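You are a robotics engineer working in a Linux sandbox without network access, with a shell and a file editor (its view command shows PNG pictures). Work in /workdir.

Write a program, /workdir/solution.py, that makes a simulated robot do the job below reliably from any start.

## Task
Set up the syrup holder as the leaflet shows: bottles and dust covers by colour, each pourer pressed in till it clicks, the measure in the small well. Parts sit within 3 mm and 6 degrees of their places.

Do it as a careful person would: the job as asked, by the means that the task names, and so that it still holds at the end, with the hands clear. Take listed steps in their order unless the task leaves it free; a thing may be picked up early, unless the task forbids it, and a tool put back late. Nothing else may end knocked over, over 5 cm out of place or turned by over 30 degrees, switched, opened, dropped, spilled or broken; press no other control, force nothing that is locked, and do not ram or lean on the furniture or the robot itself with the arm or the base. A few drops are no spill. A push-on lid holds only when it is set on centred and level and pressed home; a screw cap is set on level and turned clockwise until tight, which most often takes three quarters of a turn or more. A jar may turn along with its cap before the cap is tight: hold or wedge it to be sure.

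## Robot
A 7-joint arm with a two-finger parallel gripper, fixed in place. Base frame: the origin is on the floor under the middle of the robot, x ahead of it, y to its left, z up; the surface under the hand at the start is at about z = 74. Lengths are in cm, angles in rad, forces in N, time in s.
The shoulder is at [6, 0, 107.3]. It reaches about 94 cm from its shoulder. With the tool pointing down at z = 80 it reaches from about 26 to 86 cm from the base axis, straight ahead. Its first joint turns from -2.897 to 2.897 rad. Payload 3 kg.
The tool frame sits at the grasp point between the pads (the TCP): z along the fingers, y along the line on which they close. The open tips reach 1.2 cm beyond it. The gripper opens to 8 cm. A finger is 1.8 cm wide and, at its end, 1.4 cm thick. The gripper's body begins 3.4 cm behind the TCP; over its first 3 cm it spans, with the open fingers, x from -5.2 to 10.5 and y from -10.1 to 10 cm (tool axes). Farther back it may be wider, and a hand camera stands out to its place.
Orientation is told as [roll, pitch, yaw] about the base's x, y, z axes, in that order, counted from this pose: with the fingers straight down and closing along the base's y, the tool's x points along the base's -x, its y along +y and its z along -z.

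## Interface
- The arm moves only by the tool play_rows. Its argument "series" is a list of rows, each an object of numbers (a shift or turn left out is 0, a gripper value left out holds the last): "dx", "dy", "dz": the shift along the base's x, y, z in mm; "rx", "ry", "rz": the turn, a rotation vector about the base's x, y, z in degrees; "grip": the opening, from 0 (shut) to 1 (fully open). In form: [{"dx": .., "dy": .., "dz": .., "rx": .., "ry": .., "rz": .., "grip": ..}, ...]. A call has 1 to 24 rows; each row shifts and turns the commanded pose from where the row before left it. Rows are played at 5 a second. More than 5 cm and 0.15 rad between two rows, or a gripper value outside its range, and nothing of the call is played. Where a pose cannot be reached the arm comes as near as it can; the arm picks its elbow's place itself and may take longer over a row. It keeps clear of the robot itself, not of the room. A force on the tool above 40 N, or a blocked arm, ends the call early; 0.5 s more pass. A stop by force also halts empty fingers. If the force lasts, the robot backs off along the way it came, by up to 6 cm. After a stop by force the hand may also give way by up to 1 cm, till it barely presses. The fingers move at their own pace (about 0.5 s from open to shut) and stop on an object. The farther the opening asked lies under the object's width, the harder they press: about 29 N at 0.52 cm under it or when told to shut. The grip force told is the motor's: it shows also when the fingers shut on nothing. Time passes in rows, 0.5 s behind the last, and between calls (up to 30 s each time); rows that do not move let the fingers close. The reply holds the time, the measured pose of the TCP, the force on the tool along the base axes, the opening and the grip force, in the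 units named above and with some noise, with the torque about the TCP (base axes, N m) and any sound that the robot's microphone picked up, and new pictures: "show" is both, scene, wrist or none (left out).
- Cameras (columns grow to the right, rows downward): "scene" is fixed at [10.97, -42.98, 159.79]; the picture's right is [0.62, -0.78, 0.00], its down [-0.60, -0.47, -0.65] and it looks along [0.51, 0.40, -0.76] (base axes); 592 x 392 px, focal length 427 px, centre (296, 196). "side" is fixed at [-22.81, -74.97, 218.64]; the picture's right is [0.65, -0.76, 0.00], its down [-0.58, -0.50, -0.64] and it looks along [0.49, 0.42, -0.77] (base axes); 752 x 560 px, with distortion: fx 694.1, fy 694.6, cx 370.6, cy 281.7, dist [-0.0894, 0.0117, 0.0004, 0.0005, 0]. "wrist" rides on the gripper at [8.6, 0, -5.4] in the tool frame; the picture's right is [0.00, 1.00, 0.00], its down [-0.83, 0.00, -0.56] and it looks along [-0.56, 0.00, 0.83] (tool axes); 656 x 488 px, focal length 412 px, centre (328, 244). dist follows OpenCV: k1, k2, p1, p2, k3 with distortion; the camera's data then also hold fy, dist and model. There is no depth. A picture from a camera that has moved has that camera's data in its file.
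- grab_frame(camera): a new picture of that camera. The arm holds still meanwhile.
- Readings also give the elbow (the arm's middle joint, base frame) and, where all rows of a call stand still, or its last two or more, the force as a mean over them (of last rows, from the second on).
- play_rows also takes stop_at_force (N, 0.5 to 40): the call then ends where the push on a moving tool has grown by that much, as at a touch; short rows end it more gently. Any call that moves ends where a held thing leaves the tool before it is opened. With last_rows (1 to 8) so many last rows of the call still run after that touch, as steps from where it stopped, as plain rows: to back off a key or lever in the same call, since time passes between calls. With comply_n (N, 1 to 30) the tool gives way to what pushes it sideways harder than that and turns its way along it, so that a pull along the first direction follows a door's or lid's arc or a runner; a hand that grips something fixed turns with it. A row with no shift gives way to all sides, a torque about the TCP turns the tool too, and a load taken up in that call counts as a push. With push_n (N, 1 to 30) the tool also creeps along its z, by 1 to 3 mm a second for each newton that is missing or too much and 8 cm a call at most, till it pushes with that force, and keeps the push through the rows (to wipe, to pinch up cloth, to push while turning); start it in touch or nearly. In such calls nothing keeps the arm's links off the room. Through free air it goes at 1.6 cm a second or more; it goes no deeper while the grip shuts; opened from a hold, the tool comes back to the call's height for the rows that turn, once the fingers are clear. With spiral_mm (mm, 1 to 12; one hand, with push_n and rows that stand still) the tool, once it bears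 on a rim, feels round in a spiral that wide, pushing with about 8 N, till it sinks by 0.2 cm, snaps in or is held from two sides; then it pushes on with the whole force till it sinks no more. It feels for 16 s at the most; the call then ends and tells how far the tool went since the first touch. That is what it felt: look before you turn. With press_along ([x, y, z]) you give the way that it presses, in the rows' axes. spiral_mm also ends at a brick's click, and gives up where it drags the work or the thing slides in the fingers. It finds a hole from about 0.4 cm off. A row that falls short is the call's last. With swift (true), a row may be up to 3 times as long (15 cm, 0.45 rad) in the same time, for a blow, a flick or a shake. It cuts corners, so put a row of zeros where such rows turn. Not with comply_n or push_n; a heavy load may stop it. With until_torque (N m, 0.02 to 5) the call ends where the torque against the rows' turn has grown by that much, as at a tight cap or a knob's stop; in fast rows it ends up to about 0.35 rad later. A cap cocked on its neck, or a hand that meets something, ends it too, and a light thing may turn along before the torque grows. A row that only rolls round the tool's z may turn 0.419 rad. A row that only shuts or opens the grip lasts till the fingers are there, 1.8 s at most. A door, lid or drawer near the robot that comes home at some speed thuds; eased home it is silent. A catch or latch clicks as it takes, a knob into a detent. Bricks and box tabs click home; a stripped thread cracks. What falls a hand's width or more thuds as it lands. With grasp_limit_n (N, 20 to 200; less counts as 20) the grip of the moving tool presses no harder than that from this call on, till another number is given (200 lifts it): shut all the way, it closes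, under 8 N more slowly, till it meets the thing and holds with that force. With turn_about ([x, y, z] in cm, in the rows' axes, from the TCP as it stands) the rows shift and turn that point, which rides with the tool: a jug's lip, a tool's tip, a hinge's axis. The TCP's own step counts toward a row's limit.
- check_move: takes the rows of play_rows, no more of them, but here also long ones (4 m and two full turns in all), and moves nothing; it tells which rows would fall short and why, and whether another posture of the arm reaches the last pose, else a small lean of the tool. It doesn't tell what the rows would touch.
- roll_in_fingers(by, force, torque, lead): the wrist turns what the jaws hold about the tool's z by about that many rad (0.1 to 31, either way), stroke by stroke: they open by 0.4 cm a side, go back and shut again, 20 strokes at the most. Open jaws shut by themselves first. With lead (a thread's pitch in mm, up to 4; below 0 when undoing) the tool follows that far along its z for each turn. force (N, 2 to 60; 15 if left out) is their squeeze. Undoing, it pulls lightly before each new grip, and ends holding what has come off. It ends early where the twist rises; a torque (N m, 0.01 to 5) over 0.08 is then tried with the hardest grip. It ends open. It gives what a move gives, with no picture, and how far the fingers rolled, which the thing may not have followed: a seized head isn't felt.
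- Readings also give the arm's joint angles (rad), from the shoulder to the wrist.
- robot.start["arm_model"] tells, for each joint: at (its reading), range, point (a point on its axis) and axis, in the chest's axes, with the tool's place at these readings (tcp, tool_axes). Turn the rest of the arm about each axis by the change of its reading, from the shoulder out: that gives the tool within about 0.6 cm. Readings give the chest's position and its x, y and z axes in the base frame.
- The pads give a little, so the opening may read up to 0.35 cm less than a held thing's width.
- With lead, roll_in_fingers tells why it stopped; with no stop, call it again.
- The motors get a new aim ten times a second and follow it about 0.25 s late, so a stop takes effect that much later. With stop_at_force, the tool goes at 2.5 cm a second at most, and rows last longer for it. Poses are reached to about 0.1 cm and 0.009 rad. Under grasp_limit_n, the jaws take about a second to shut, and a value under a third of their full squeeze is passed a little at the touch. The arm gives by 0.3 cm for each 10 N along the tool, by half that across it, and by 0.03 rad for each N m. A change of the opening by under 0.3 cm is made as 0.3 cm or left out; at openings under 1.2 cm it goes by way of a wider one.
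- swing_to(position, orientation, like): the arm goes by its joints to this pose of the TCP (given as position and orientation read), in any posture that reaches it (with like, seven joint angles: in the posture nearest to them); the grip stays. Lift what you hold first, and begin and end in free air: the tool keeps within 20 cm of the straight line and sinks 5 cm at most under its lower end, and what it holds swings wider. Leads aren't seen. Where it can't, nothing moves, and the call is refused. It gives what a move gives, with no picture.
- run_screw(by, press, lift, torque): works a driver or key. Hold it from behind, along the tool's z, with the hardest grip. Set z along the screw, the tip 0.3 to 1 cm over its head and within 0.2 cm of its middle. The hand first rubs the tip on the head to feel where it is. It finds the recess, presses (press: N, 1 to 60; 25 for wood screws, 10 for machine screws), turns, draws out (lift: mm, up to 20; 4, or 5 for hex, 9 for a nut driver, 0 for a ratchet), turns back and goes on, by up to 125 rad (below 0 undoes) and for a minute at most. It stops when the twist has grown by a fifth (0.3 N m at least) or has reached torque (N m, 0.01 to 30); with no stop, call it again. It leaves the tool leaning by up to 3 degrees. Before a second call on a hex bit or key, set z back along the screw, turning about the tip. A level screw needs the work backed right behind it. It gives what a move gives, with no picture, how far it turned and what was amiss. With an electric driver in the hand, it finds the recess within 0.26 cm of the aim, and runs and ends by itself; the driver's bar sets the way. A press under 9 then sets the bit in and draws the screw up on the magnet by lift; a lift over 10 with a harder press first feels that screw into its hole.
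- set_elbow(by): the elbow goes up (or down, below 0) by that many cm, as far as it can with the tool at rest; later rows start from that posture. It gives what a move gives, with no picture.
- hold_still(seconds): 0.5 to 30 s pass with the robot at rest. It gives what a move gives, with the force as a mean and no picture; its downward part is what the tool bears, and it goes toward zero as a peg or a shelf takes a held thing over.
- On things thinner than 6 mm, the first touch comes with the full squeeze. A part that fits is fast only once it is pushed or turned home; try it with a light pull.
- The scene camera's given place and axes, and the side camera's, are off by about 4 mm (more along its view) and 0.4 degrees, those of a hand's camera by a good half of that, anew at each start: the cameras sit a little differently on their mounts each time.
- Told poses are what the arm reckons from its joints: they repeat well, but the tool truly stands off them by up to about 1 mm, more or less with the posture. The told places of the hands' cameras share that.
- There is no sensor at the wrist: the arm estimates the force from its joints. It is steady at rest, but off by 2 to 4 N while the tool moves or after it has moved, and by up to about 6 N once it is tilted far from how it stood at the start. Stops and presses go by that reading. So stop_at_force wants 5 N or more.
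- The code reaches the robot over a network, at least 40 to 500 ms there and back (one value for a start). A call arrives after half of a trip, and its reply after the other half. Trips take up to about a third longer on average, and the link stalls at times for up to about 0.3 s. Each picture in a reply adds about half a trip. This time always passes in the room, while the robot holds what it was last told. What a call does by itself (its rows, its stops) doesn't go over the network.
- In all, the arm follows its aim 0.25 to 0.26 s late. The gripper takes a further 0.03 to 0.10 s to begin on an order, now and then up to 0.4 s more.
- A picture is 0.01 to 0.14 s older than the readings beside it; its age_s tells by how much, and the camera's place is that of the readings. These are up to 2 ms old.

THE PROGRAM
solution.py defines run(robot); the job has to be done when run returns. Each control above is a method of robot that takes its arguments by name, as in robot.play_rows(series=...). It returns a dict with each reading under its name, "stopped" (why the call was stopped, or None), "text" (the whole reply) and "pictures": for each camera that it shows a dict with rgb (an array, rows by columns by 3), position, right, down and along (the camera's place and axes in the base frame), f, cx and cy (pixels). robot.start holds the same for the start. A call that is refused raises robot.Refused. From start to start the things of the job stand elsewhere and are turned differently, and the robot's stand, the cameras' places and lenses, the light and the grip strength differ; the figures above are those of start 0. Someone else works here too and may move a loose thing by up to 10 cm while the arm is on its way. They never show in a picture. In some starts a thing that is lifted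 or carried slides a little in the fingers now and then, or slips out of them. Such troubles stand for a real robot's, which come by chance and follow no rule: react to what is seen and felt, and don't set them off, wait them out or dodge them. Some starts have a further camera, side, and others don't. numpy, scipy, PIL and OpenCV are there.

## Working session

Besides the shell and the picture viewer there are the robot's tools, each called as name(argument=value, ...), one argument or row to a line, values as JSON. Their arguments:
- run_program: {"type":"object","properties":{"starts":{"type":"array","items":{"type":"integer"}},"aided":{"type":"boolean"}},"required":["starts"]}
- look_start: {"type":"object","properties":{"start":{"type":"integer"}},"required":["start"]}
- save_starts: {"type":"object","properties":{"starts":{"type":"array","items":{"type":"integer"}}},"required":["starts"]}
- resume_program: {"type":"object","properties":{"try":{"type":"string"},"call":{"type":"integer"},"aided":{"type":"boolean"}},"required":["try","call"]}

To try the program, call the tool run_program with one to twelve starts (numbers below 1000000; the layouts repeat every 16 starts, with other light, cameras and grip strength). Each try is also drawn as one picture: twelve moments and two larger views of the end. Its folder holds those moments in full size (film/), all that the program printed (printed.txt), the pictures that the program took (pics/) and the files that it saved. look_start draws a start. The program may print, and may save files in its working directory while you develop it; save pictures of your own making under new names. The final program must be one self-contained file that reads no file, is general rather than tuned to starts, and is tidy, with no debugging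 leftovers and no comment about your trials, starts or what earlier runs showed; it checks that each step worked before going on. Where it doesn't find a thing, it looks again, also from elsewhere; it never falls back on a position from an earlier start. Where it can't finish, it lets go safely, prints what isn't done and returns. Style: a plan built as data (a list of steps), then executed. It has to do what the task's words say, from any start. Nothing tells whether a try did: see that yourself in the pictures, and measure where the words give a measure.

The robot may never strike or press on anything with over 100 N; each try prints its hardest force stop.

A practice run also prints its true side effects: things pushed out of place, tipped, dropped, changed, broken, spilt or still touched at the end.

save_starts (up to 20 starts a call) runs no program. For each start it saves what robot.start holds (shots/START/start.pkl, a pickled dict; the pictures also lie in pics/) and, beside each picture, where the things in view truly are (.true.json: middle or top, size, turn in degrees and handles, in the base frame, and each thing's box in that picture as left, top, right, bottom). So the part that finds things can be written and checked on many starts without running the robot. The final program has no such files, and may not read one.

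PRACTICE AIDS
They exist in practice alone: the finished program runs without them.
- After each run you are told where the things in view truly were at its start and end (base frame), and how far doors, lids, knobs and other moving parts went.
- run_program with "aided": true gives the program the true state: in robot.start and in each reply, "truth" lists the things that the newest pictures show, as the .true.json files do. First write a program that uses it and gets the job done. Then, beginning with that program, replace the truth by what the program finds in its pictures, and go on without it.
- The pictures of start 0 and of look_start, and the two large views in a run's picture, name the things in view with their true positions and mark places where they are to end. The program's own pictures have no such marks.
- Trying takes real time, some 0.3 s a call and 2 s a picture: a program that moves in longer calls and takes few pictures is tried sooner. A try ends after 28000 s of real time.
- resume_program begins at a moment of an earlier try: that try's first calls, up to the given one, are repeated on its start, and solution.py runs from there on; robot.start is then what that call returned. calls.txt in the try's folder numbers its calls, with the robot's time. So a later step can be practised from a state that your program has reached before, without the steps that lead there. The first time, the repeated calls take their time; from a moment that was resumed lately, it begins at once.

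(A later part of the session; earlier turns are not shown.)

```bash
cd /workdir; ls; ls dev; wc -l dev/p*.py dev/x_log.py; cat dev/build.sh; cat dev/l.sh; free -m; ls tries | tail -20
```

```text
dev
mont.py
pics
runs
shots
solution.py
start0
tr.py
v
all.py
base0.py
build.sh
cal.pkl
cal_old.pkl
camutil.py
colstat.py
h1.py
h2.py
h3.py
h4.py
h5.py
h6.py
l.sh
p.sh
p1_shapes.py
p2_vision.py
p3_arm.py
p4_plan.py
p5_scene.py
p6_hand.py
p7_job.py
s1.py
s2.py
s3.py
s4.py
s5.py
s6.py
s7.py
s8.py
s9.py
t1.py
t10.py
t11.py
t12.py
t12b.py
t13.py
t14.py
t2.py
t3.py
t4.py
t5.py
t6.py
t7.py
t8.py
t9.py
viz.py
w1.py
w2.py
world0.pkl
world1.pkl
world10.pkl
world11.pkl
world12.pkl
world13.pkl
world14.pkl
world15.pkl
world2.pkl
world3.pkl
world4.pkl
world5.pkl
world6.pkl
world7.pkl
world8.pkl
world9.pkl
worlds.pkl
x_log.py
x_survey.py
  334 dev/p1_shapes.py
  433 dev/p2_vision.py
  140 dev/p3_arm.py
  227 dev/p4_plan.py
  233 dev/p5_scene.py
  164 dev/p6_hand.py
  214 dev/p7_job.py
   62 dev/x_log.py
 1807 total
#!/bin/bash
cd /workdir/dev
{ cat p1_shapes.py; for f in p2_vision p3_arm p4_plan p5_scene p6_hand p7_job; do echo; echo; cat $f.py; done; } | python3 -c "
import sys,re
s=sys.stdin.read(); s=re.sub(r'\n{4,}','\n\n\n',s); sys.stdout.write(s.rstrip()+'\n')" > all.py
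if [ "$1" = final ]; then cp all.py ../solution.py; else cat all.py x_log.py > ../solution.py; fi
cd ..; python3 -c "import solution" && wc -l solution.py
#!/bin/bash
# l.sh run-prefix from to : compact log
d=$(ls -d /workdir/runs/*$1*/ | tail -1)
awk -F'[][]' -v a=${2:-0} -v b=${3:-9999} '$2+0>=a && $2+0<=b' $d/log.txt | sed 's/stopped in row//; s/: the force on the tool changed.*//; s/play_rows //; s/stop_at_force/F/; s/heard None//; s/array//; s/  */ /g' | cut -c1-${4:-170}
               total        used        free      shared  buff/cache   available
Mem:            3984         353        3567          13         286        3630
Swap:              0           0           0ls: cannot access 'tries': No such file or directory
```

```bash
cd /workdir/dev; cat p1_shapes.py p2_vision.py
```

```text
"""Sets up the syrup holder: bottles, pourers, dust covers and the measure.

Lengths are in cm, forces in N, angles in degrees unless a name says rad.
All that is seen is seen with the hand's camera, by fitting the outlines of
known shapes to the edges in its pictures.
"""
from copy import copy
from dataclasses import dataclass, field, replace
from itertools import permutations, product

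import cv2
import numpy as np
from scipy.spatial.transform import Rotation

COLOURS = ("red", "yellow", "green", "purple")
X, Y, UP = np.eye(3)
FINGERS_DOWN = np.diag([-1.0, 1.0, -1.0])


# ---------------------------------------------------------------- geometry

def unit(v):
    v = np.asarray(v, float)
    return v / np.maximum(np.linalg.norm(v, axis=-1, keepdims=True), 1e-9)


def turn(axis, degrees):
    return Rotation.from_rotvec(np.radians(degrees) * unit(axis)).as_matrix()


def rotvec(matrix):
    return Rotation.from_matrix(matrix).as_rotvec()


def heading(degrees):
    a = np.radians(degrees)
    return np.stack([np.cos(a), np.sin(a), np.zeros_like(a)], -1)


def bearing(v):
    return float(np.degrees(np.arctan2(v[1], v[0])))


def angle(a, b):
    return float(np.degrees(np.arccos(np.clip(unit(a) @ unit(b), -1, 1))))


def wrap(degrees):
    return (degrees + 180) % 360 - 180


def gap(a, b):
    """Level distance between two points."""
    return float(np.hypot(*(np.asarray(a)[:2] - np.asarray(b)[:2])))


def align(a, b):
    """The least rotation that takes direction a to direction b."""
    return turn(np.cross(a, b), angle(a, b))


def ramp(x, low, high):
    return np.clip((x - low) / (high - low), 0, 1)


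@dataclass(frozen=True, eq=False)
class Pose:
    p: np.ndarray
    R: np.ndarray = field(default_factory=lambda: np.eye(3))

    @property
    def axis(self):
        return self.R[:, 2]

    def at(self, local):
        return np.asarray(local, float) @ self.R.T + self.p

    def local(self, points):
        return (np.asarray(points, float) - self.p) @ self.R

    def inverse(self):
        return Pose(-self.p @ self.R, self.R.T)

    def __matmul__(self, other):
        return Pose(self.at(other.p), self.R @ other.R)

    def shifted(self, by):
        return Pose(self.p + by, self.R)

    def turned(self, rotation, about):
        return Pose(about + rotation @ (self.p - about), rotation @ self.R)

    def towards(self, other, share):
        spin = Rotation.from_rotvec(share * rotvec(other.R @ self.R.T))
        return Pose(self.p + share * (other.p - self.p), spin.as_matrix() @ self.R)


def tool_axes(yaw, lean=0.0):
    """Fingers down, the camera facing the bearing yaw, the tips leant that way."""
    return turn(UP, yaw) @ turn(Y, -lean) @ FINGERS_DOWN


# ------------------------------------------------------------------ shapes

def ring_points(centre, radius, count):
    spokes = heading(np.arange(count) * 360.0 / count)
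    return np.asarray(centre) + radius * spokes, np.cross(UP, spokes)


def line_points(a, b, spacing):
    a, b = np.asarray(a, float), np.asarray(b, float)
    count = max(3, int(np.linalg.norm(b - a) / spacing))
    share = (np.arange(count)[:, None] + 0.5) / count
    return a + share * (b - a), np.tile(unit(b - a), (count, 1))


def cone_sides(eye, a, b, radius_a, radius_b, spacing):
    """The two lines that bound the cone from a to b as seen from the eye."""
    a, b = np.asarray(a, float), np.asarray(b, float)
    axis = unit(b - a)
    height = (eye - a) @ axis
    out = eye - a - height * axis
    reach = radius_a + (radius_b - radius_a) * height / np.linalg.norm(b - a)
    cos = reach / max(np.linalg.norm(out), 1e-6)
    if abs(cos) > 0.98:
        return []
    across = np.sqrt(1 - cos ** 2) * np.cross(axis, unit(out))
    return [line_points(a + radius_a * e, b + radius_b * e, spacing)
            for e in (cos * unit(out) + across, cos * unit(out) - across)]


@dataclass(frozen=True, eq=False)
class Round:
    """A part that is round about its z axis, with its foot at the origin.

    profile: (height, radius) of the outside, from foot to top.
    sides:   (height, radius, height, radius, tint) of walls whose outline shows.
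    rings:   (height, radius, tint) of circles that show.
    marks:   (height, radius, degrees from the side facing the camera, tint,
             weight) of spots that have that tint or, weighing below 0, lack it.
    rests:   (height of the foot, slope of the axis) as it lies on its side.
    A tint names a colour map of a View; "own" stands for the part's colour.
    """
    name: str
    profile: tuple
    sides: tuple
    rings: tuple
    marks: tuple
    rests: tuple
    spacing: float
    bend: tuple = ()

    @property
    def height(self):
        return self.profile[-1][0]

    def radius(self, height):
        return np.interp(height, *zip(*self.profile), left=0, right=0)

    @property
    def span(self):
        return max(self.height, 2 * self.bend[1][2] - self.height) if self.bend else self.height + 2

    def skin(self):
        """Points all over the outside."""
        heights = np.union1d([h for h, _ in self.profile], np.arange(0, self.height, 2.0))
        return np.vstack([ring_points(h * UP, self.radius(h), 10)[0] for h in heights] + list(self.bend[:2]))

    def hides(self, points, eye):
        """Which of the points (in the part's axes) lie behind the part."""
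        steps = 0.12 * 1.16 ** np.arange(36)
        along = points[:, None] + steps[:, None] * unit(eye - points)[:, None]
        inside = np.hypot(along[..., 0], along[..., 1]) < self.radius(along[..., 2]) - 0.04
        return inside.any(1)

    def outline(self, eye):
        pieces = []
        for h0, r0, h1, r1, tint in self.sides:
            lines = cone_sides(eye, h0 * UP, h1 * UP, r0, r1, self.spacing)
            pieces += [(*line, tint) for line in lines]
        for h, r, tint in self.rings:
            pieces.append((*ring_points(h * UP, r, int(6.3 * r / self.spacing)), tint))
        if self.bend:
            pieces += [(*line, "any") for line in cone_sides(eye, *self.bend, self.spacing)]
        return pieces

    def distance(self, points):
        """Distance of the points (in the part's axes) from the part."""
        spot = np.stack([points[..., 2], np.hypot(points[..., 0], points[..., 1])], -1)
        corners = np.array([(0, 0), *self.profile, (self.height, 0)], float)
        start, run = corners[:-1], np.diff(corners, axis=0)
        offset = spot[..., None, :] - start
        share = np.clip((offset * run).sum(-1) / (run * run).sum(-1), 0, 1)
        away = np.linalg.norm(offset - share[..., None] * run, axis=-1).min(-1)
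        away = np.where(spot[..., 1] < self.radius(spot[..., 0]), -away, away)
        if self.bend:
            knee, tip, radius, _ = (np.array(v) for v in self.bend)
            share = np.clip((points - knee) @ (tip - knee) / np.sum((tip - knee) ** 2), 0, 0.92)
            nearest = knee + share[..., None] * (tip - knee)
            away = np.minimum(away, np.linalg.norm(points - nearest, axis=-1) - 0.8 * radius)
        return away


@dataclass(frozen=True, eq=False)
class Bar:
    """A bar along x with round holes (x, radius); the origin is under its middle."""
    name: str
    size: tuple
    holes: tuple = ()

    @property
    def height(self):
        return self.size[2]

    @property
    def span(self):
        return float(np.linalg.norm(self.size))

    def skin(self):
        """Points all over the top."""
        return np.array(list(product(np.linspace(-0.5, 0.5, 9), (-0.5, 0.5), (1,)))) * self.size

    def hides(self, points, eye):
        steps = 0.15 * 1.2 ** np.arange(24)
        along = points[:, None] + steps[:, None] * unit(eye - points)[:, None]
        inside = self.distance(along) < -0.05
        for x, radius in self.holes:
            inside &= np.hypot(along[..., 0] - x, along[..., 1]) > radius
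        return inside.any(1)

    def outline(self, eye):
        x, y, z = self.size[0] / 2, self.size[1] / 2, self.size[2]
        corners = [(x, y, z), (-x, y, z), (-x, -y, z), (x, -y, z)]
        pieces = [(*line_points(a, b, 1.0), "any")
                  for a, b in zip(corners, corners[1:] + corners[:1])]
        return pieces + [(*ring_points((at, 0, z), r, int(14 * r)), "any") for at, r in self.holes]

    def distance(self, points):
        half = np.array(self.size) / 2
        beyond = np.abs(points - half[2] * UP) - half
        return np.linalg.norm(np.maximum(beyond, 0), axis=-1) + np.minimum(beyond.max(-1), 0)


@dataclass(frozen=True)
class Fingertips:
    """The crisp edges of the fingertips, in the tool's axes."""
    opening: float

    def hides(self, points, eye):
        return np.zeros(len(points), bool)

    def outline(self, eye):
        lines = np.array([((0.88, 0.955, -0.6), (0.88, 0.955, 0.6)), ((0.88, 1.46, -0.6), (0.88, 1.46, 0.6)),
                          ((0.88, 0.2, 0.92), (0.88, 0.8, 0.92))]) + self.opening / 2 * Y
        return [(*line_points(*line * (1, side, 1), 0.1), "any") for line in lines for side in (1, -1)]


def both(height, radius, degrees, tint, weight):
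    return (height, radius, degrees, tint, weight), (height, radius, -degrees, tint, weight)


BOTTLE = Round(
    "bottle", ((0, 2.6), (10.4, 2.6), (13.2, 1.27), (16, 1.27)),
    sides=((0.5, 2.6, 4.4, 2.6, "any"), (4.5, 2.62, 9.0, 2.62, "any"), (9.1, 2.6, 10.3, 2.6, "any"),
           (10.8, 2.42, 13.0, 1.37, "any"), (13.4, 1.27, 16, 1.27, "any")),
    rings=((4.5, 2.62, "any"), (5.0, 2.62, "any"), (8.5, 2.62, "any"), (9.0, 2.62, "any"), (16, 1.27, "any")),
    marks=((11.3, 0, 0, "own", 3), (4.75, 2.6, 0, "own", 1), (8.75, 2.6, 0, "own", 1),
           *both(4.75, 2.6, 45, "own", 0.5), *both(8.75, 2.6, 45, "own", 0.5),
           *both(6.7, 3.6, 90, "own", -1), *both(11.3, 3.4, 90, "own", -1), (1.5, 2.6, 0, "own", -1)),
    rests=((2.6, 0),), spacing=0.45)
COVER = Round(
    "dust cover", ((0, 1.8), (1.9, 1.79), (7.4, 1.53), (7.9, 1.1)),
    sides=((0.2, 1.79, 1.9, 1.79, "any"), (1.9, 1.79, 7.3, 1.53, "any")),
    rings=((0, 1.79, "any"), (7.6, 1.45, "any")),
    marks=((4, 0, 0, "own", 1), (1, 0, 0, "own", 1), (7, 0, 0, "own", 1),
           *both(2, 1.1, 90, "own", 1), *both(6.5, 0.9, 90, "own", 1),
           *both(2, 2.5, 90, "own", -1), *both(6.5, 2.2, 90, "own", -1)),
    rests=((1.8, -2.3),), spacing=0.35)
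MEASURE = Round(
    "measure", ((0, 1.8), (6.2, 1.8)),
    sides=((0.2, 1.8, 6.0, 1.8, "any"),),
    rings=((0, 1.8, "any"), (6.2, 1.66, "any")),
    marks=((3.1, 0, 0, "own", 1), (1, 0, 0, "own", 1), (6.2, 0, 0, "hollow", 2),
           *both(2, 1.1, 90, "own", 1), *both(5.5, 1.0, 90, "own", 1),
           *both(2, 2.5, 90, "own", -1), *both(5.5, 2.5, 90, "own", -1)),
    rests=((1.8, 0),), spacing=0.35)
POURER = Round(
    "pourer", ((0, 0.67), (0.3, 0.82), (2.09, 0.82), (2.1, 1.4), (3.1, 1.39), (3.11, 0.46), (5.4, 0.36)),
    sides=((0.3, 0.84, 2.0, 0.84, "black"), (2.15, 1.39, 3.05, 1.39, "any"), (3.4, 0.45, 5.3, 0.37, "any")),
    rings=((0, 0.67, "black"), (2.1, 1.4, "any"), (3.1, 1.365, "any")),
    marks=((0.9, 0, 0, "black", 2), *both(0.9, 0.45, 90, "black", 1), *both(0.9, 1.6, 90, "black", -1),
           (2.6, 1.4, 0, "steel", 1), (4.2, 0, 0, "steel", 1), (5.4, 0, 0, "steel", 1),
           (-1.2, 0, 0, "black", -1), (4.2, 0, 0, "black", -1)),
    rests=((1.45, -1), (0.7, 18.4)), spacing=0.18,
    bend=((0, 0, 5.4), (0.73, 0, 7.55), 0.35, 0.21))
STRAIGHT_PART = replace(POURER, bend=())
RIBS = [(0, 0.67), *((0.3 + 0.2015 * k, (0.875, 0.785)[k % 2]) for k in range(9)), (2.1, 0.875)]
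POURER_CLOSE_UP = replace(STRAIGHT_PART, spacing=0.14,
                          sides=(*((*a, *b, "any") for a, b in zip(RIBS, RIBS[1:])), *POURER.sides[1:]),
                          rings=tuple((h, r, "any") for h, r, _ in POURER.rings))
HOLDER = Bar("holder", (33, 7.6, 4.0), ((-12.5, 2.67), (-5.5, 2.67), (1.5, 2.67), (8.5, 2.67), (13.7, 1.87)))
LEAFLET = Bar("leaflet", (42, 29.7, 0.4))
BLOCK = Bar("pourer block", (20, 4.4, 2.6), tuple((x, 0.97) for x in (-7.5, -2.5, 2.5, 7.5)))
WELL_FLOOR = 0.8
COLLAR = 2.6
POURER_SEAT, COVER_SEAT = 13.9, 15.0  # of their feet, over the bottle's


@dataclass(eq=False)
class Thing:
    shape: object
    pose: Pose
    colour: str = ""
    match: float = 0.0

    @property
    def name(self):
        return f"{self.colour} {self.shape.name}".strip()

    @property
    def middle(self):
        return self.pose.at(self.shape.height / 2 * UP)

    @property
    def tilt(self):
        return angle(self.pose.axis, UP)

    def placed(self, pose):
        return replace(self, pose=pose)

    def distance(self, points):
        return self.shape.distance(self.pose.local(points))


# ---------------------------------------------------------------- pictures

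TABLE_RGB = np.array([175, 125, 72]) / 255
FINGER_HULL = np.array([(x, y, z) for x in (-1.05, 1.05) for y, z in (
    (-0.05, 1.25), (1.5, 1.25), (-0.05, -0.8), (2.7, -2.6), (0.3, -3.4), (2.7, -3.4))])


def table_colour(pictures):
    """The colour of the table top, which fills most of these pictures."""
    rgb = np.concatenate([p["rgb"][:350:4, ::4].reshape(-1, 3) for p in pictures]) / 255
    wood = (rgb[:, 0] > 1.12 * rgb[:, 1]) & (rgb[:, 1] > 1.15 * rgb[:, 2]) & (rgb[:, 0] > 0.3)
    return np.median(rgb[wood] if wood.any() else rgb, 0)


def sample(image, pixels):
    """The image's values at these pixel places, interpolated."""
    flat = pixels.reshape(-1, 2).astype(np.float32) - 0.5
    count = len(flat)
    flat = np.pad(flat, ((0, 1024 - count % 1024), (0, 0))).reshape(-1, 1024, 2)
    values = cv2.remap(image, flat, None, cv2.INTER_LINEAR, borderMode=cv2.BORDER_REPLICATE)
    return values.reshape(-1, *image.shape[2:])[:count].reshape(pixels.shape[:-1] + image.shape[2:])


class View:
    """A picture of the hand's camera; mount corrects the camera's told pose."""

    def __init__(self, picture, tool, opening, mount, wood):
        axes = np.array([picture[k] for k in ("right", "down", "along")], float).T
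        self.told = Pose(np.array(picture["position"], float), Rotation.from_matrix(axes).as_matrix())
        self.camera = self.told @ mount
        self.tool, self.opening = tool, opening
        self.focal = float(picture["f"])
        self.centre = np.array([picture["cx"], picture["cy"]], float)
        self.rgb = (picture["rgb"] / 255 * TABLE_RGB / wood).astype(np.float32)
        logs = np.log(cv2.GaussianBlur(self.rgb, (0, 0), 0.8) + 0.08)
        self.shades = logs @ np.float32([[1 / 3, 2, 0], [1 / 3, -2, 1.5], [1 / 3, 0, -1.5]])
        self.tints = {}
        self.clear = np.zeros(self.rgb.shape[:2], np.uint8)
        self.clear[4:-4, 4:-4] = 1
        for side in (1, -1):
            corners, _ = self.project(tool.at((FINGER_HULL + opening / 2 * Y) * (1, side, 1)))
            hull = cv2.convexHull(corners.astype(np.int32))
            cv2.fillConvexPoly(self.clear, hull, 0)
            cv2.polylines(self.clear, [hull], True, 0, 9)

    def project(self, points):
        local = self.camera.local(points)
< truncated lines 382-479 >
..."""The share of the thing's outline that the views bear out."""
    found = [edges(view, thing, 2, others)[2:] for view in views]
    offsets, clear = (np.concatenate(part) for part in zip(*found))
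    return float((clear * np.exp(-(offsets / 1.5) ** 2)).sum() / max(len(clear), 25))


def fit(thing, views, spread, others=(), slack=0.6, axes=np.eye(3), pivot=None):
    """The thing, moved until its outline lies on the edges in the views.

    spread: how far it may shift along the axes (cm) and turn about them (degrees).
    slack:  how far off its outline may be at first (cm).
    """
    spread = np.maximum(np.array(spread, float) * np.repeat([1, np.pi / 180], 3), 1e-5)
    hinge = thing.pose.local(thing.middle if pivot is None else pivot)
    others = [other for other in others if other is not thing]
    drift = np.zeros(6)
    for shrink in (1, 0.7, 0.5, 0.35, 0.2, 0.1, 0):
        centre = thing.pose.at(hinge)
        rows, offsets, clear, reaches = [], [], [], []
        for view in views:
            reach = max(2.0, shrink * slack * view.focal / np.linalg.norm(view.camera.p - centre))
            points, moves, offset, weight = edges(view, thing, reach, others)
            rows.append(np.hstack([moves @ axes, np.cross(points - centre, moves) @ axes]))
            offsets.append(offset)
            clear.append(weight)
            reaches.append(np.full(len(offset), reach))
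        step = solve(*map(np.concatenate, (rows, offsets, clear, reaches)), spread, drift)
        drift += step
        spin = Rotation.from_rotvec(axes @ step[3:]).as_matrix()
        thing = thing.placed(thing.pose.turned(spin, centre).shifted(axes @ step[:3]))
    return replace(thing, match=match(thing, views, others))


def calibrate(holder, views):
    """The camera's true pose in its told one, and the holder, from views all round it and of the fingertips."""
    mount, drift = Pose(np.zeros(3)), np.zeros(12)
    spread = np.array([3, 3, 0.4, 1e-5, 1e-5, 0.2] + [0.3] * 3 + [0.006] * 3)
    for turn_number, reach in enumerate((10, 8, 6, 4, 3, 2, 6, 4, 3, 2, 2)):
        rows, offsets, clear = [], [], []
        for view in views:
            eye, unmasked = view.camera, copy(view)
            unmasked.clear = np.ones_like(view.clear)
            tips = Thing(Fingertips(view.opening), view.tool)
            for seen_in, thing, loose in ((view, holder, 1), (unmasked, tips, 0))[:1 + (turn_number > 5)]:
                points, moves, offset, weight = edges(seen_in, thing, reach)
                rows.append(np.hstack([loose * moves, loose * np.cross(points - holder.middle, moves),
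                                       -moves @ eye.R, -np.cross(points - eye.p, moves) @ eye.R]))
                offsets.append(offset)
                clear.append(weight)
        step = solve(*map(np.concatenate, (rows, offsets, clear)), reach, spread, drift)
        drift += step
        spin = Rotation.from_rotvec(step[3:6]).as_matrix()
        holder = holder.placed(holder.pose.turned(spin, holder.middle).shifted(step[:3]))
        mount = mount @ Pose(step[6:9], Rotation.from_rotvec(step[9:]).as_matrix())
        for view in views:
            view.camera = view.told @ mount
    return mount, replace(holder, match=match(holder, views))


# ----------------------------------------------------------------- finding

ON_TABLE = (3, 3, 0, 0, 0, 20)


def level_grid(centre, half, spacing):
    steps = np.arange(-half, half + 1e-6, spacing)
    x, y = np.meshgrid(steps, steps, indexing="ij")
    return np.stack([x, y, np.zeros_like(x)], -1) + centre


def mean_tint(views, name, points):
    """The mean of a tint at the points, over the views that show them."""
    total, count = np.zeros(points.shape[:-1]), np.zeros(points.shape[:-1])
    for view in views:
        pixels, _ = view.project(points)
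        seen = view.shows(pixels)
        total += seen * sample(view.tint(name), pixels)
        count += seen
    return total / np.maximum(count, 1)


def find_holder(views, table):
    """The holder, from the row of round rims that its wells make."""
    best, spacing = None, 0.25
    for view in views:
        sight = view.camera.axis
        grid = level_grid(view.camera.p + sight * (table + HOLDER.height - view.camera.p[2]) / sight[2], 45, spacing)
        pixels, _ = view.project(grid)
        flat = cv2.GaussianBlur(sample(view.shades, pixels), (0, 0), 0.8)
        slopes, seen = np.gradient(flat, axis=(0, 1)), view.shows(pixels)
        rims = np.zeros(seen.shape, np.float32)
        for spoke in heading(np.arange(24) * 15.0):
            slope = np.linalg.norm(spoke[0] * slopes[0] + spoke[1] * slopes[1], axis=-1)
            cross = np.linalg.norm(spoke[1] * slopes[0] - spoke[0] * slopes[1], axis=-1)
            shift = np.round(-HOLDER.holes[0][1] * spoke[:2] / spacing).astype(int)
            rims += np.roll(seen * ramp(slope - cross, 0.02, 0.12), shift, (0, 1)) / 24
        rims = cv2.dilate(rims, np.ones((3, 3)))
        for yaw in range(0, 180, 2):
            shifts = [np.round(-(x + 2) * heading(yaw)[:2] / spacing).astype(int) for x, _ in HOLDER.holes[:4]]
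            row = sum(np.roll(rims, shift, (0, 1)) for shift in shifts)
            if best is None or row.max() > best[0]:
                best = row.max(), grid[np.unravel_index(row.argmax(), row.shape)], yaw, view
    _, middle, yaw, view = best
    guesses = [Pose(middle - HOLDER.height * UP + x * heading(y), turn(UP, y))
               for y in (yaw, yaw + 180) for x in (2, -5, 9)]
    return max((fit(Thing(HOLDER, pose), [view], ON_TABLE, slack=0.8) for pose in guesses), key=lambda t: t.match)


def find_block(views, centre, others=()):
    """The pourer block, from its pale top, within 30 cm of a point on the table."""
    spacing = 0.5
    grid = level_grid(centre + BLOCK.height * UP, 40, spacing)
    pale = mean_tint(views, "pale", grid).astype(np.float32)
    pale[np.linalg.norm(grid - centre, axis=-1) > 40] = 0
    guesses = []
    for yaw in range(0, 180, 5):
        away = BLOCK.distance(level_grid(UP, 13, spacing) @ turn(UP, yaw))
        top, rim = away <= 0, (away > 0.4) & (away < 2)
        score = cv2.filter2D(pale, -1, np.float32(top / top.sum() - rim / rim.sum()))
        score[np.linalg.norm(grid - centre, axis=-1) > 30] = 0
        spot = grid[np.unravel_index(score.argmax(), score.shape)]
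        guesses.append((score.max(), Pose(spot - BLOCK.height * UP, turn(UP, yaw))))
    guesses.sort(key=lambda guess: -guess[0])
    return max((fit(Thing(BLOCK, pose), views, ON_TABLE, others, 0.8) for _, pose in guesses[:3]),
               key=lambda t: t.match)


def find_leaflet(views, holder):
    """The leaflet, from its white face, which leans back behind the holder."""
    def standing(x, y, yaw):
        foot = holder.pose @ Pose(np.array([x, y, 0.0]), turn(UP, yaw) @ turn(X, 63))
        return foot @ Pose(LEAFLET.size[1] / 2 * Y - LEAFLET.height * UP)

    spots = level_grid(LEAFLET.height * UP, 24, 2.0).reshape(-1, 3)
    away = LEAFLET.distance(spots)
    face, rim = spots[away <= 0], spots[(away > 0.5) & (away < 3.5) & (spots[:, 1] > -LEAFLET.size[1] / 2)]
    poses = [standing(*place) for place in product(range(-21, 22, 3), range(8, 29, 2), range(-20, 21, 10))]
    inside, outside = (mean_tint(views, "paper", np.array([pose.at(part) for pose in poses])).mean(1)
                       for part in (face, rim))
    return fit(Thing(LEAFLET, poses[np.argmax(inside - outside)]), views, ON_TABLE, slack=3)


def well_colours(holder, views):
    """The x of the well for each colour, read off the wells' floors."""
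    wells = [x for x, _ in HOLDER.holes[:4]]
    shares = np.zeros((4, 4))
    for (w, x), view in product(enumerate(wells), views):
        floor = ring_points((x, 0, WELL_FLOOR), 1.3, 8)[0]
        pixels, _ = view.project(holder.pose.at(floor))
        seen = view.shows(pixels) & ~HOLDER.hides(floor, holder.pose.local(view.camera.p))
        shares[w] += [(seen * sample(view.tint(colour), pixels)).sum() for colour in COLOURS]
    order = max(permutations(range(4)), key=lambda order: np.sqrt(shares[order, range(4)]).sum())
    return {colour: wells[w] for colour, w in zip(COLOURS, order)}


def bare_spots(ground, views):
    """Those of the points round which the views show the table top."""
    round_about = ground[:, None] + ring_points(np.zeros(3), 7, 12)[0]
    return ground[mean_tint(views, "wood", round_about).min(1) > 0.3]


def mark_score(shape, colour, feet, axes, views):
    """How well the marks of parts with these feet and axes agree with the views."""
    total, count = np.zeros(len(feet)), np.zeros(len(feet))
    for view in views:
        sight = view.camera.p - feet
        front = unit(sight - (sight * axes).sum(1, keepdims=True) * axes)
        beside = np.cross(axes, front)
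        score, seen_weight = np.zeros(len(feet)), np.zeros(len(feet))
        for height, radius, degrees, tint, weight in shape.marks:
            spoke = radius * heading(degrees)
            pixels, _ = view.project(feet + height * axes + spoke[0] * front + spoke[1] * beside)
            seen = view.shows(pixels)
            score += seen * weight * sample(view.tint(colour if tint == "own" else tint), pixels)
            seen_weight += seen * max(weight, 0)
        total += score
        count += seen_weight
    return total / np.maximum(count, sum(max(mark[4], 0) for mark in shape.marks))


def guess_poses(shape, colour, views, ground, lying, limit):
    """The likeliest poses of a part that stands or lies over these points of the table."""
    anchor, _, _, tint, _ = shape.marks[0]
    stances = [(0.0, UP[None])]
    if lying:
        round_about = heading(np.arange(0, 360, 12.0))
        stances = [(foot, np.cos(np.radians(slope)) * round_about + np.sin(np.radians(slope)) * UP)
                   for foot, slope in shape.rests]
    feet, axes = [], []
    for foot, directions in stances:
        spots = ground + (foot + anchor * directions[0, 2]) * UP
        tinted = mean_tint(views, colour if tint == "own" else tint, spots)
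        chosen = np.argsort(-tinted)[:600 if lying else 3000]
        spots = spots[chosen[tinted[chosen] > 0.2]]
        feet.append((spots[:, None] - anchor * directions).reshape(-1, 3))
        axes.append(np.tile(directions, (len(spots), 1)))
    feet, axes = np.concatenate(feet), np.concatenate(axes)
    score = mark_score(shape, colour, feet, axes, views)
    poses = []
    while len(poses) < limit and len(score) and score.max() > 0.2:
        best = score.argmax()
        poses.append(Pose(feet[best], align(UP, axes[best])))
        score[(np.linalg.norm(feet - feet[best], axis=1) < 2) & (axes @ axes[best] > 0.75)] = 0
    return poses


def with_bend(pourer, views, others=()):
    """The pourer, turned about its own axis to where its bent spout is seen."""
    rolled = [pourer.placed(pourer.pose @ Pose(np.zeros(3), turn(UP, roll))) for roll in range(0, 360, 20)]
    spout = replace(POURER, sides=(), rings=())
    return max(rolled, key=lambda t: match(replace(t, shape=spout), views, others))


def refine(thing, views, others=(), slack=0.6):
    """A thing that rests near where it is thought to be, fitted to the views; one view can't tell its slope."""
    slope = 1 if len(views) > 1 else 0.2
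    if thing.tilt < 1:
        spread = (2, 2, 0, 0, 0, 0) if isinstance(thing.shape, Round) else ON_TABLE
        thing = fit(thing, views, spread, others, slack)
    elif thing.shape is POURER:
        collar = thing.pose.at(COLLAR * UP)
        thing = fit(replace(thing, shape=STRAIGHT_PART), views, (2, 2, 0.05, 6 * slope, 6 * slope, 20), others, slack,
                    pivot=collar)
    else:
        thing = fit(thing, views, (2, 2, 0.1, 3 * slope, 3 * slope, 20), others, slack)
    if thing.shape.name == POURER.name:
        thing = replace(thing, shape=POURER)
    if thing.shape is POURER and len(views) > 1:
        thing = with_bend(thing, views, others)
        free = (0.1, 0.1, 0.1, 1.5, 1.5, 15) if thing.tilt >= 1 else (0.1, 0.1, 0, 0, 0, 15)
        thing = fit(thing, views, free, others, 0.15, thing.pose.R, thing.pose.at(COLLAR * UP))
    return thing


def fit_held(part, view, others):
    """The part as it sits in the fingers; a slide or swivel is believed only if it shows clearly."""
    tool = view.tool
    plain = replace(part, shape=POURER_CLOSE_UP) if part.shape is POURER else part
    lengthwise = abs(part.pose.axis @ tool.axis) > 0.9
    spread = (0.02 if lengthwise else 0.2, 0.04, 0.3, 1, 4 if part.shape in (POURER, BOTTLE) else 0.7, 0.5)
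    slides = [-by * part.pose.axis for by in (0, -0.6, 0.5, 1, 1.5, 2.1)]
    if not lengthwise:
        slides += [0.7 * tool.R @ (np.cos(way), 0, np.sin(way)) for way in np.radians(range(0, 360, 60))]
    poses = [part.pose.shifted(slide) for slide in slides]
    poses += [part.pose.turned(turn(tool.R[:, 1], swivel), tool.p) for swivel in (10, -10, 22, -22, 36, -36)]
    stayed, *moved = (fit(plain.placed(pose), [view], spread, others, 0.4, tool.R, tool.p) for pose in poses)
    best = max(moved, key=lambda thing: thing.match)
    return replace(best if best.match > max(stayed.match + 0.08, 0.35) else stayed, shape=part.shape)


def with_marks(part, views):
    """The part, with a match that is high only if its marks show, too."""
    marks = mark_score(part.shape, part.colour, part.pose.p[None], part.pose.axis[None], views)[0]
    return replace(part, match=part.match * float(ramp(marks, 0.05, 0.4)))


def appraise(guess, views, others):
    """A rough guess at a part, fitted and weighed."""
    if not views:
        return replace(guess, match=0)
    return with_marks(max((refine(guess, views, others, slack) for slack in (0.6, 1.5)), key=lambda t: t.match), views)


def find_parts(shape, colour, views, ground, lying, others=(), limit=4):
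    """Parts of one kind over these points of the table, the best matches first."""
    found = []
    for pose in guess_poses(shape, colour, views, ground, lying, limit):
        guess = Thing(shape, pose, colour)
        near = nearest_views(views, guess.middle)
        if near and all(other.distance(guess.middle) > 0.2 for other in others):
            found.append(appraise(guess, near, others))
    return sorted(found, key=lambda t: -t.match)


def nearest_views(views, point, count=4):
    showing = [view for view in views if view.shows(view.project(point)[0])]
    return sorted(showing, key=lambda view: np.linalg.norm(view.camera.p - point))[:count]




def in_sight(thing, view, others):
    """Whether the view would show most of the thing, near enough to tell."""
    points, eye = thing.pose.at(thing.shape.skin()), view.camera.p
    seen = view.shows(view.project(points)[0])
    for other in others:
        if other is not thing and seen.any() and is_between(other, eye, thing):
            seen &= ~other.shape.hides(other.pose.local(points), other.pose.local(eye))
    return seen.mean() > 0.55 and np.linalg.norm(thing.middle - eye) < 62
```

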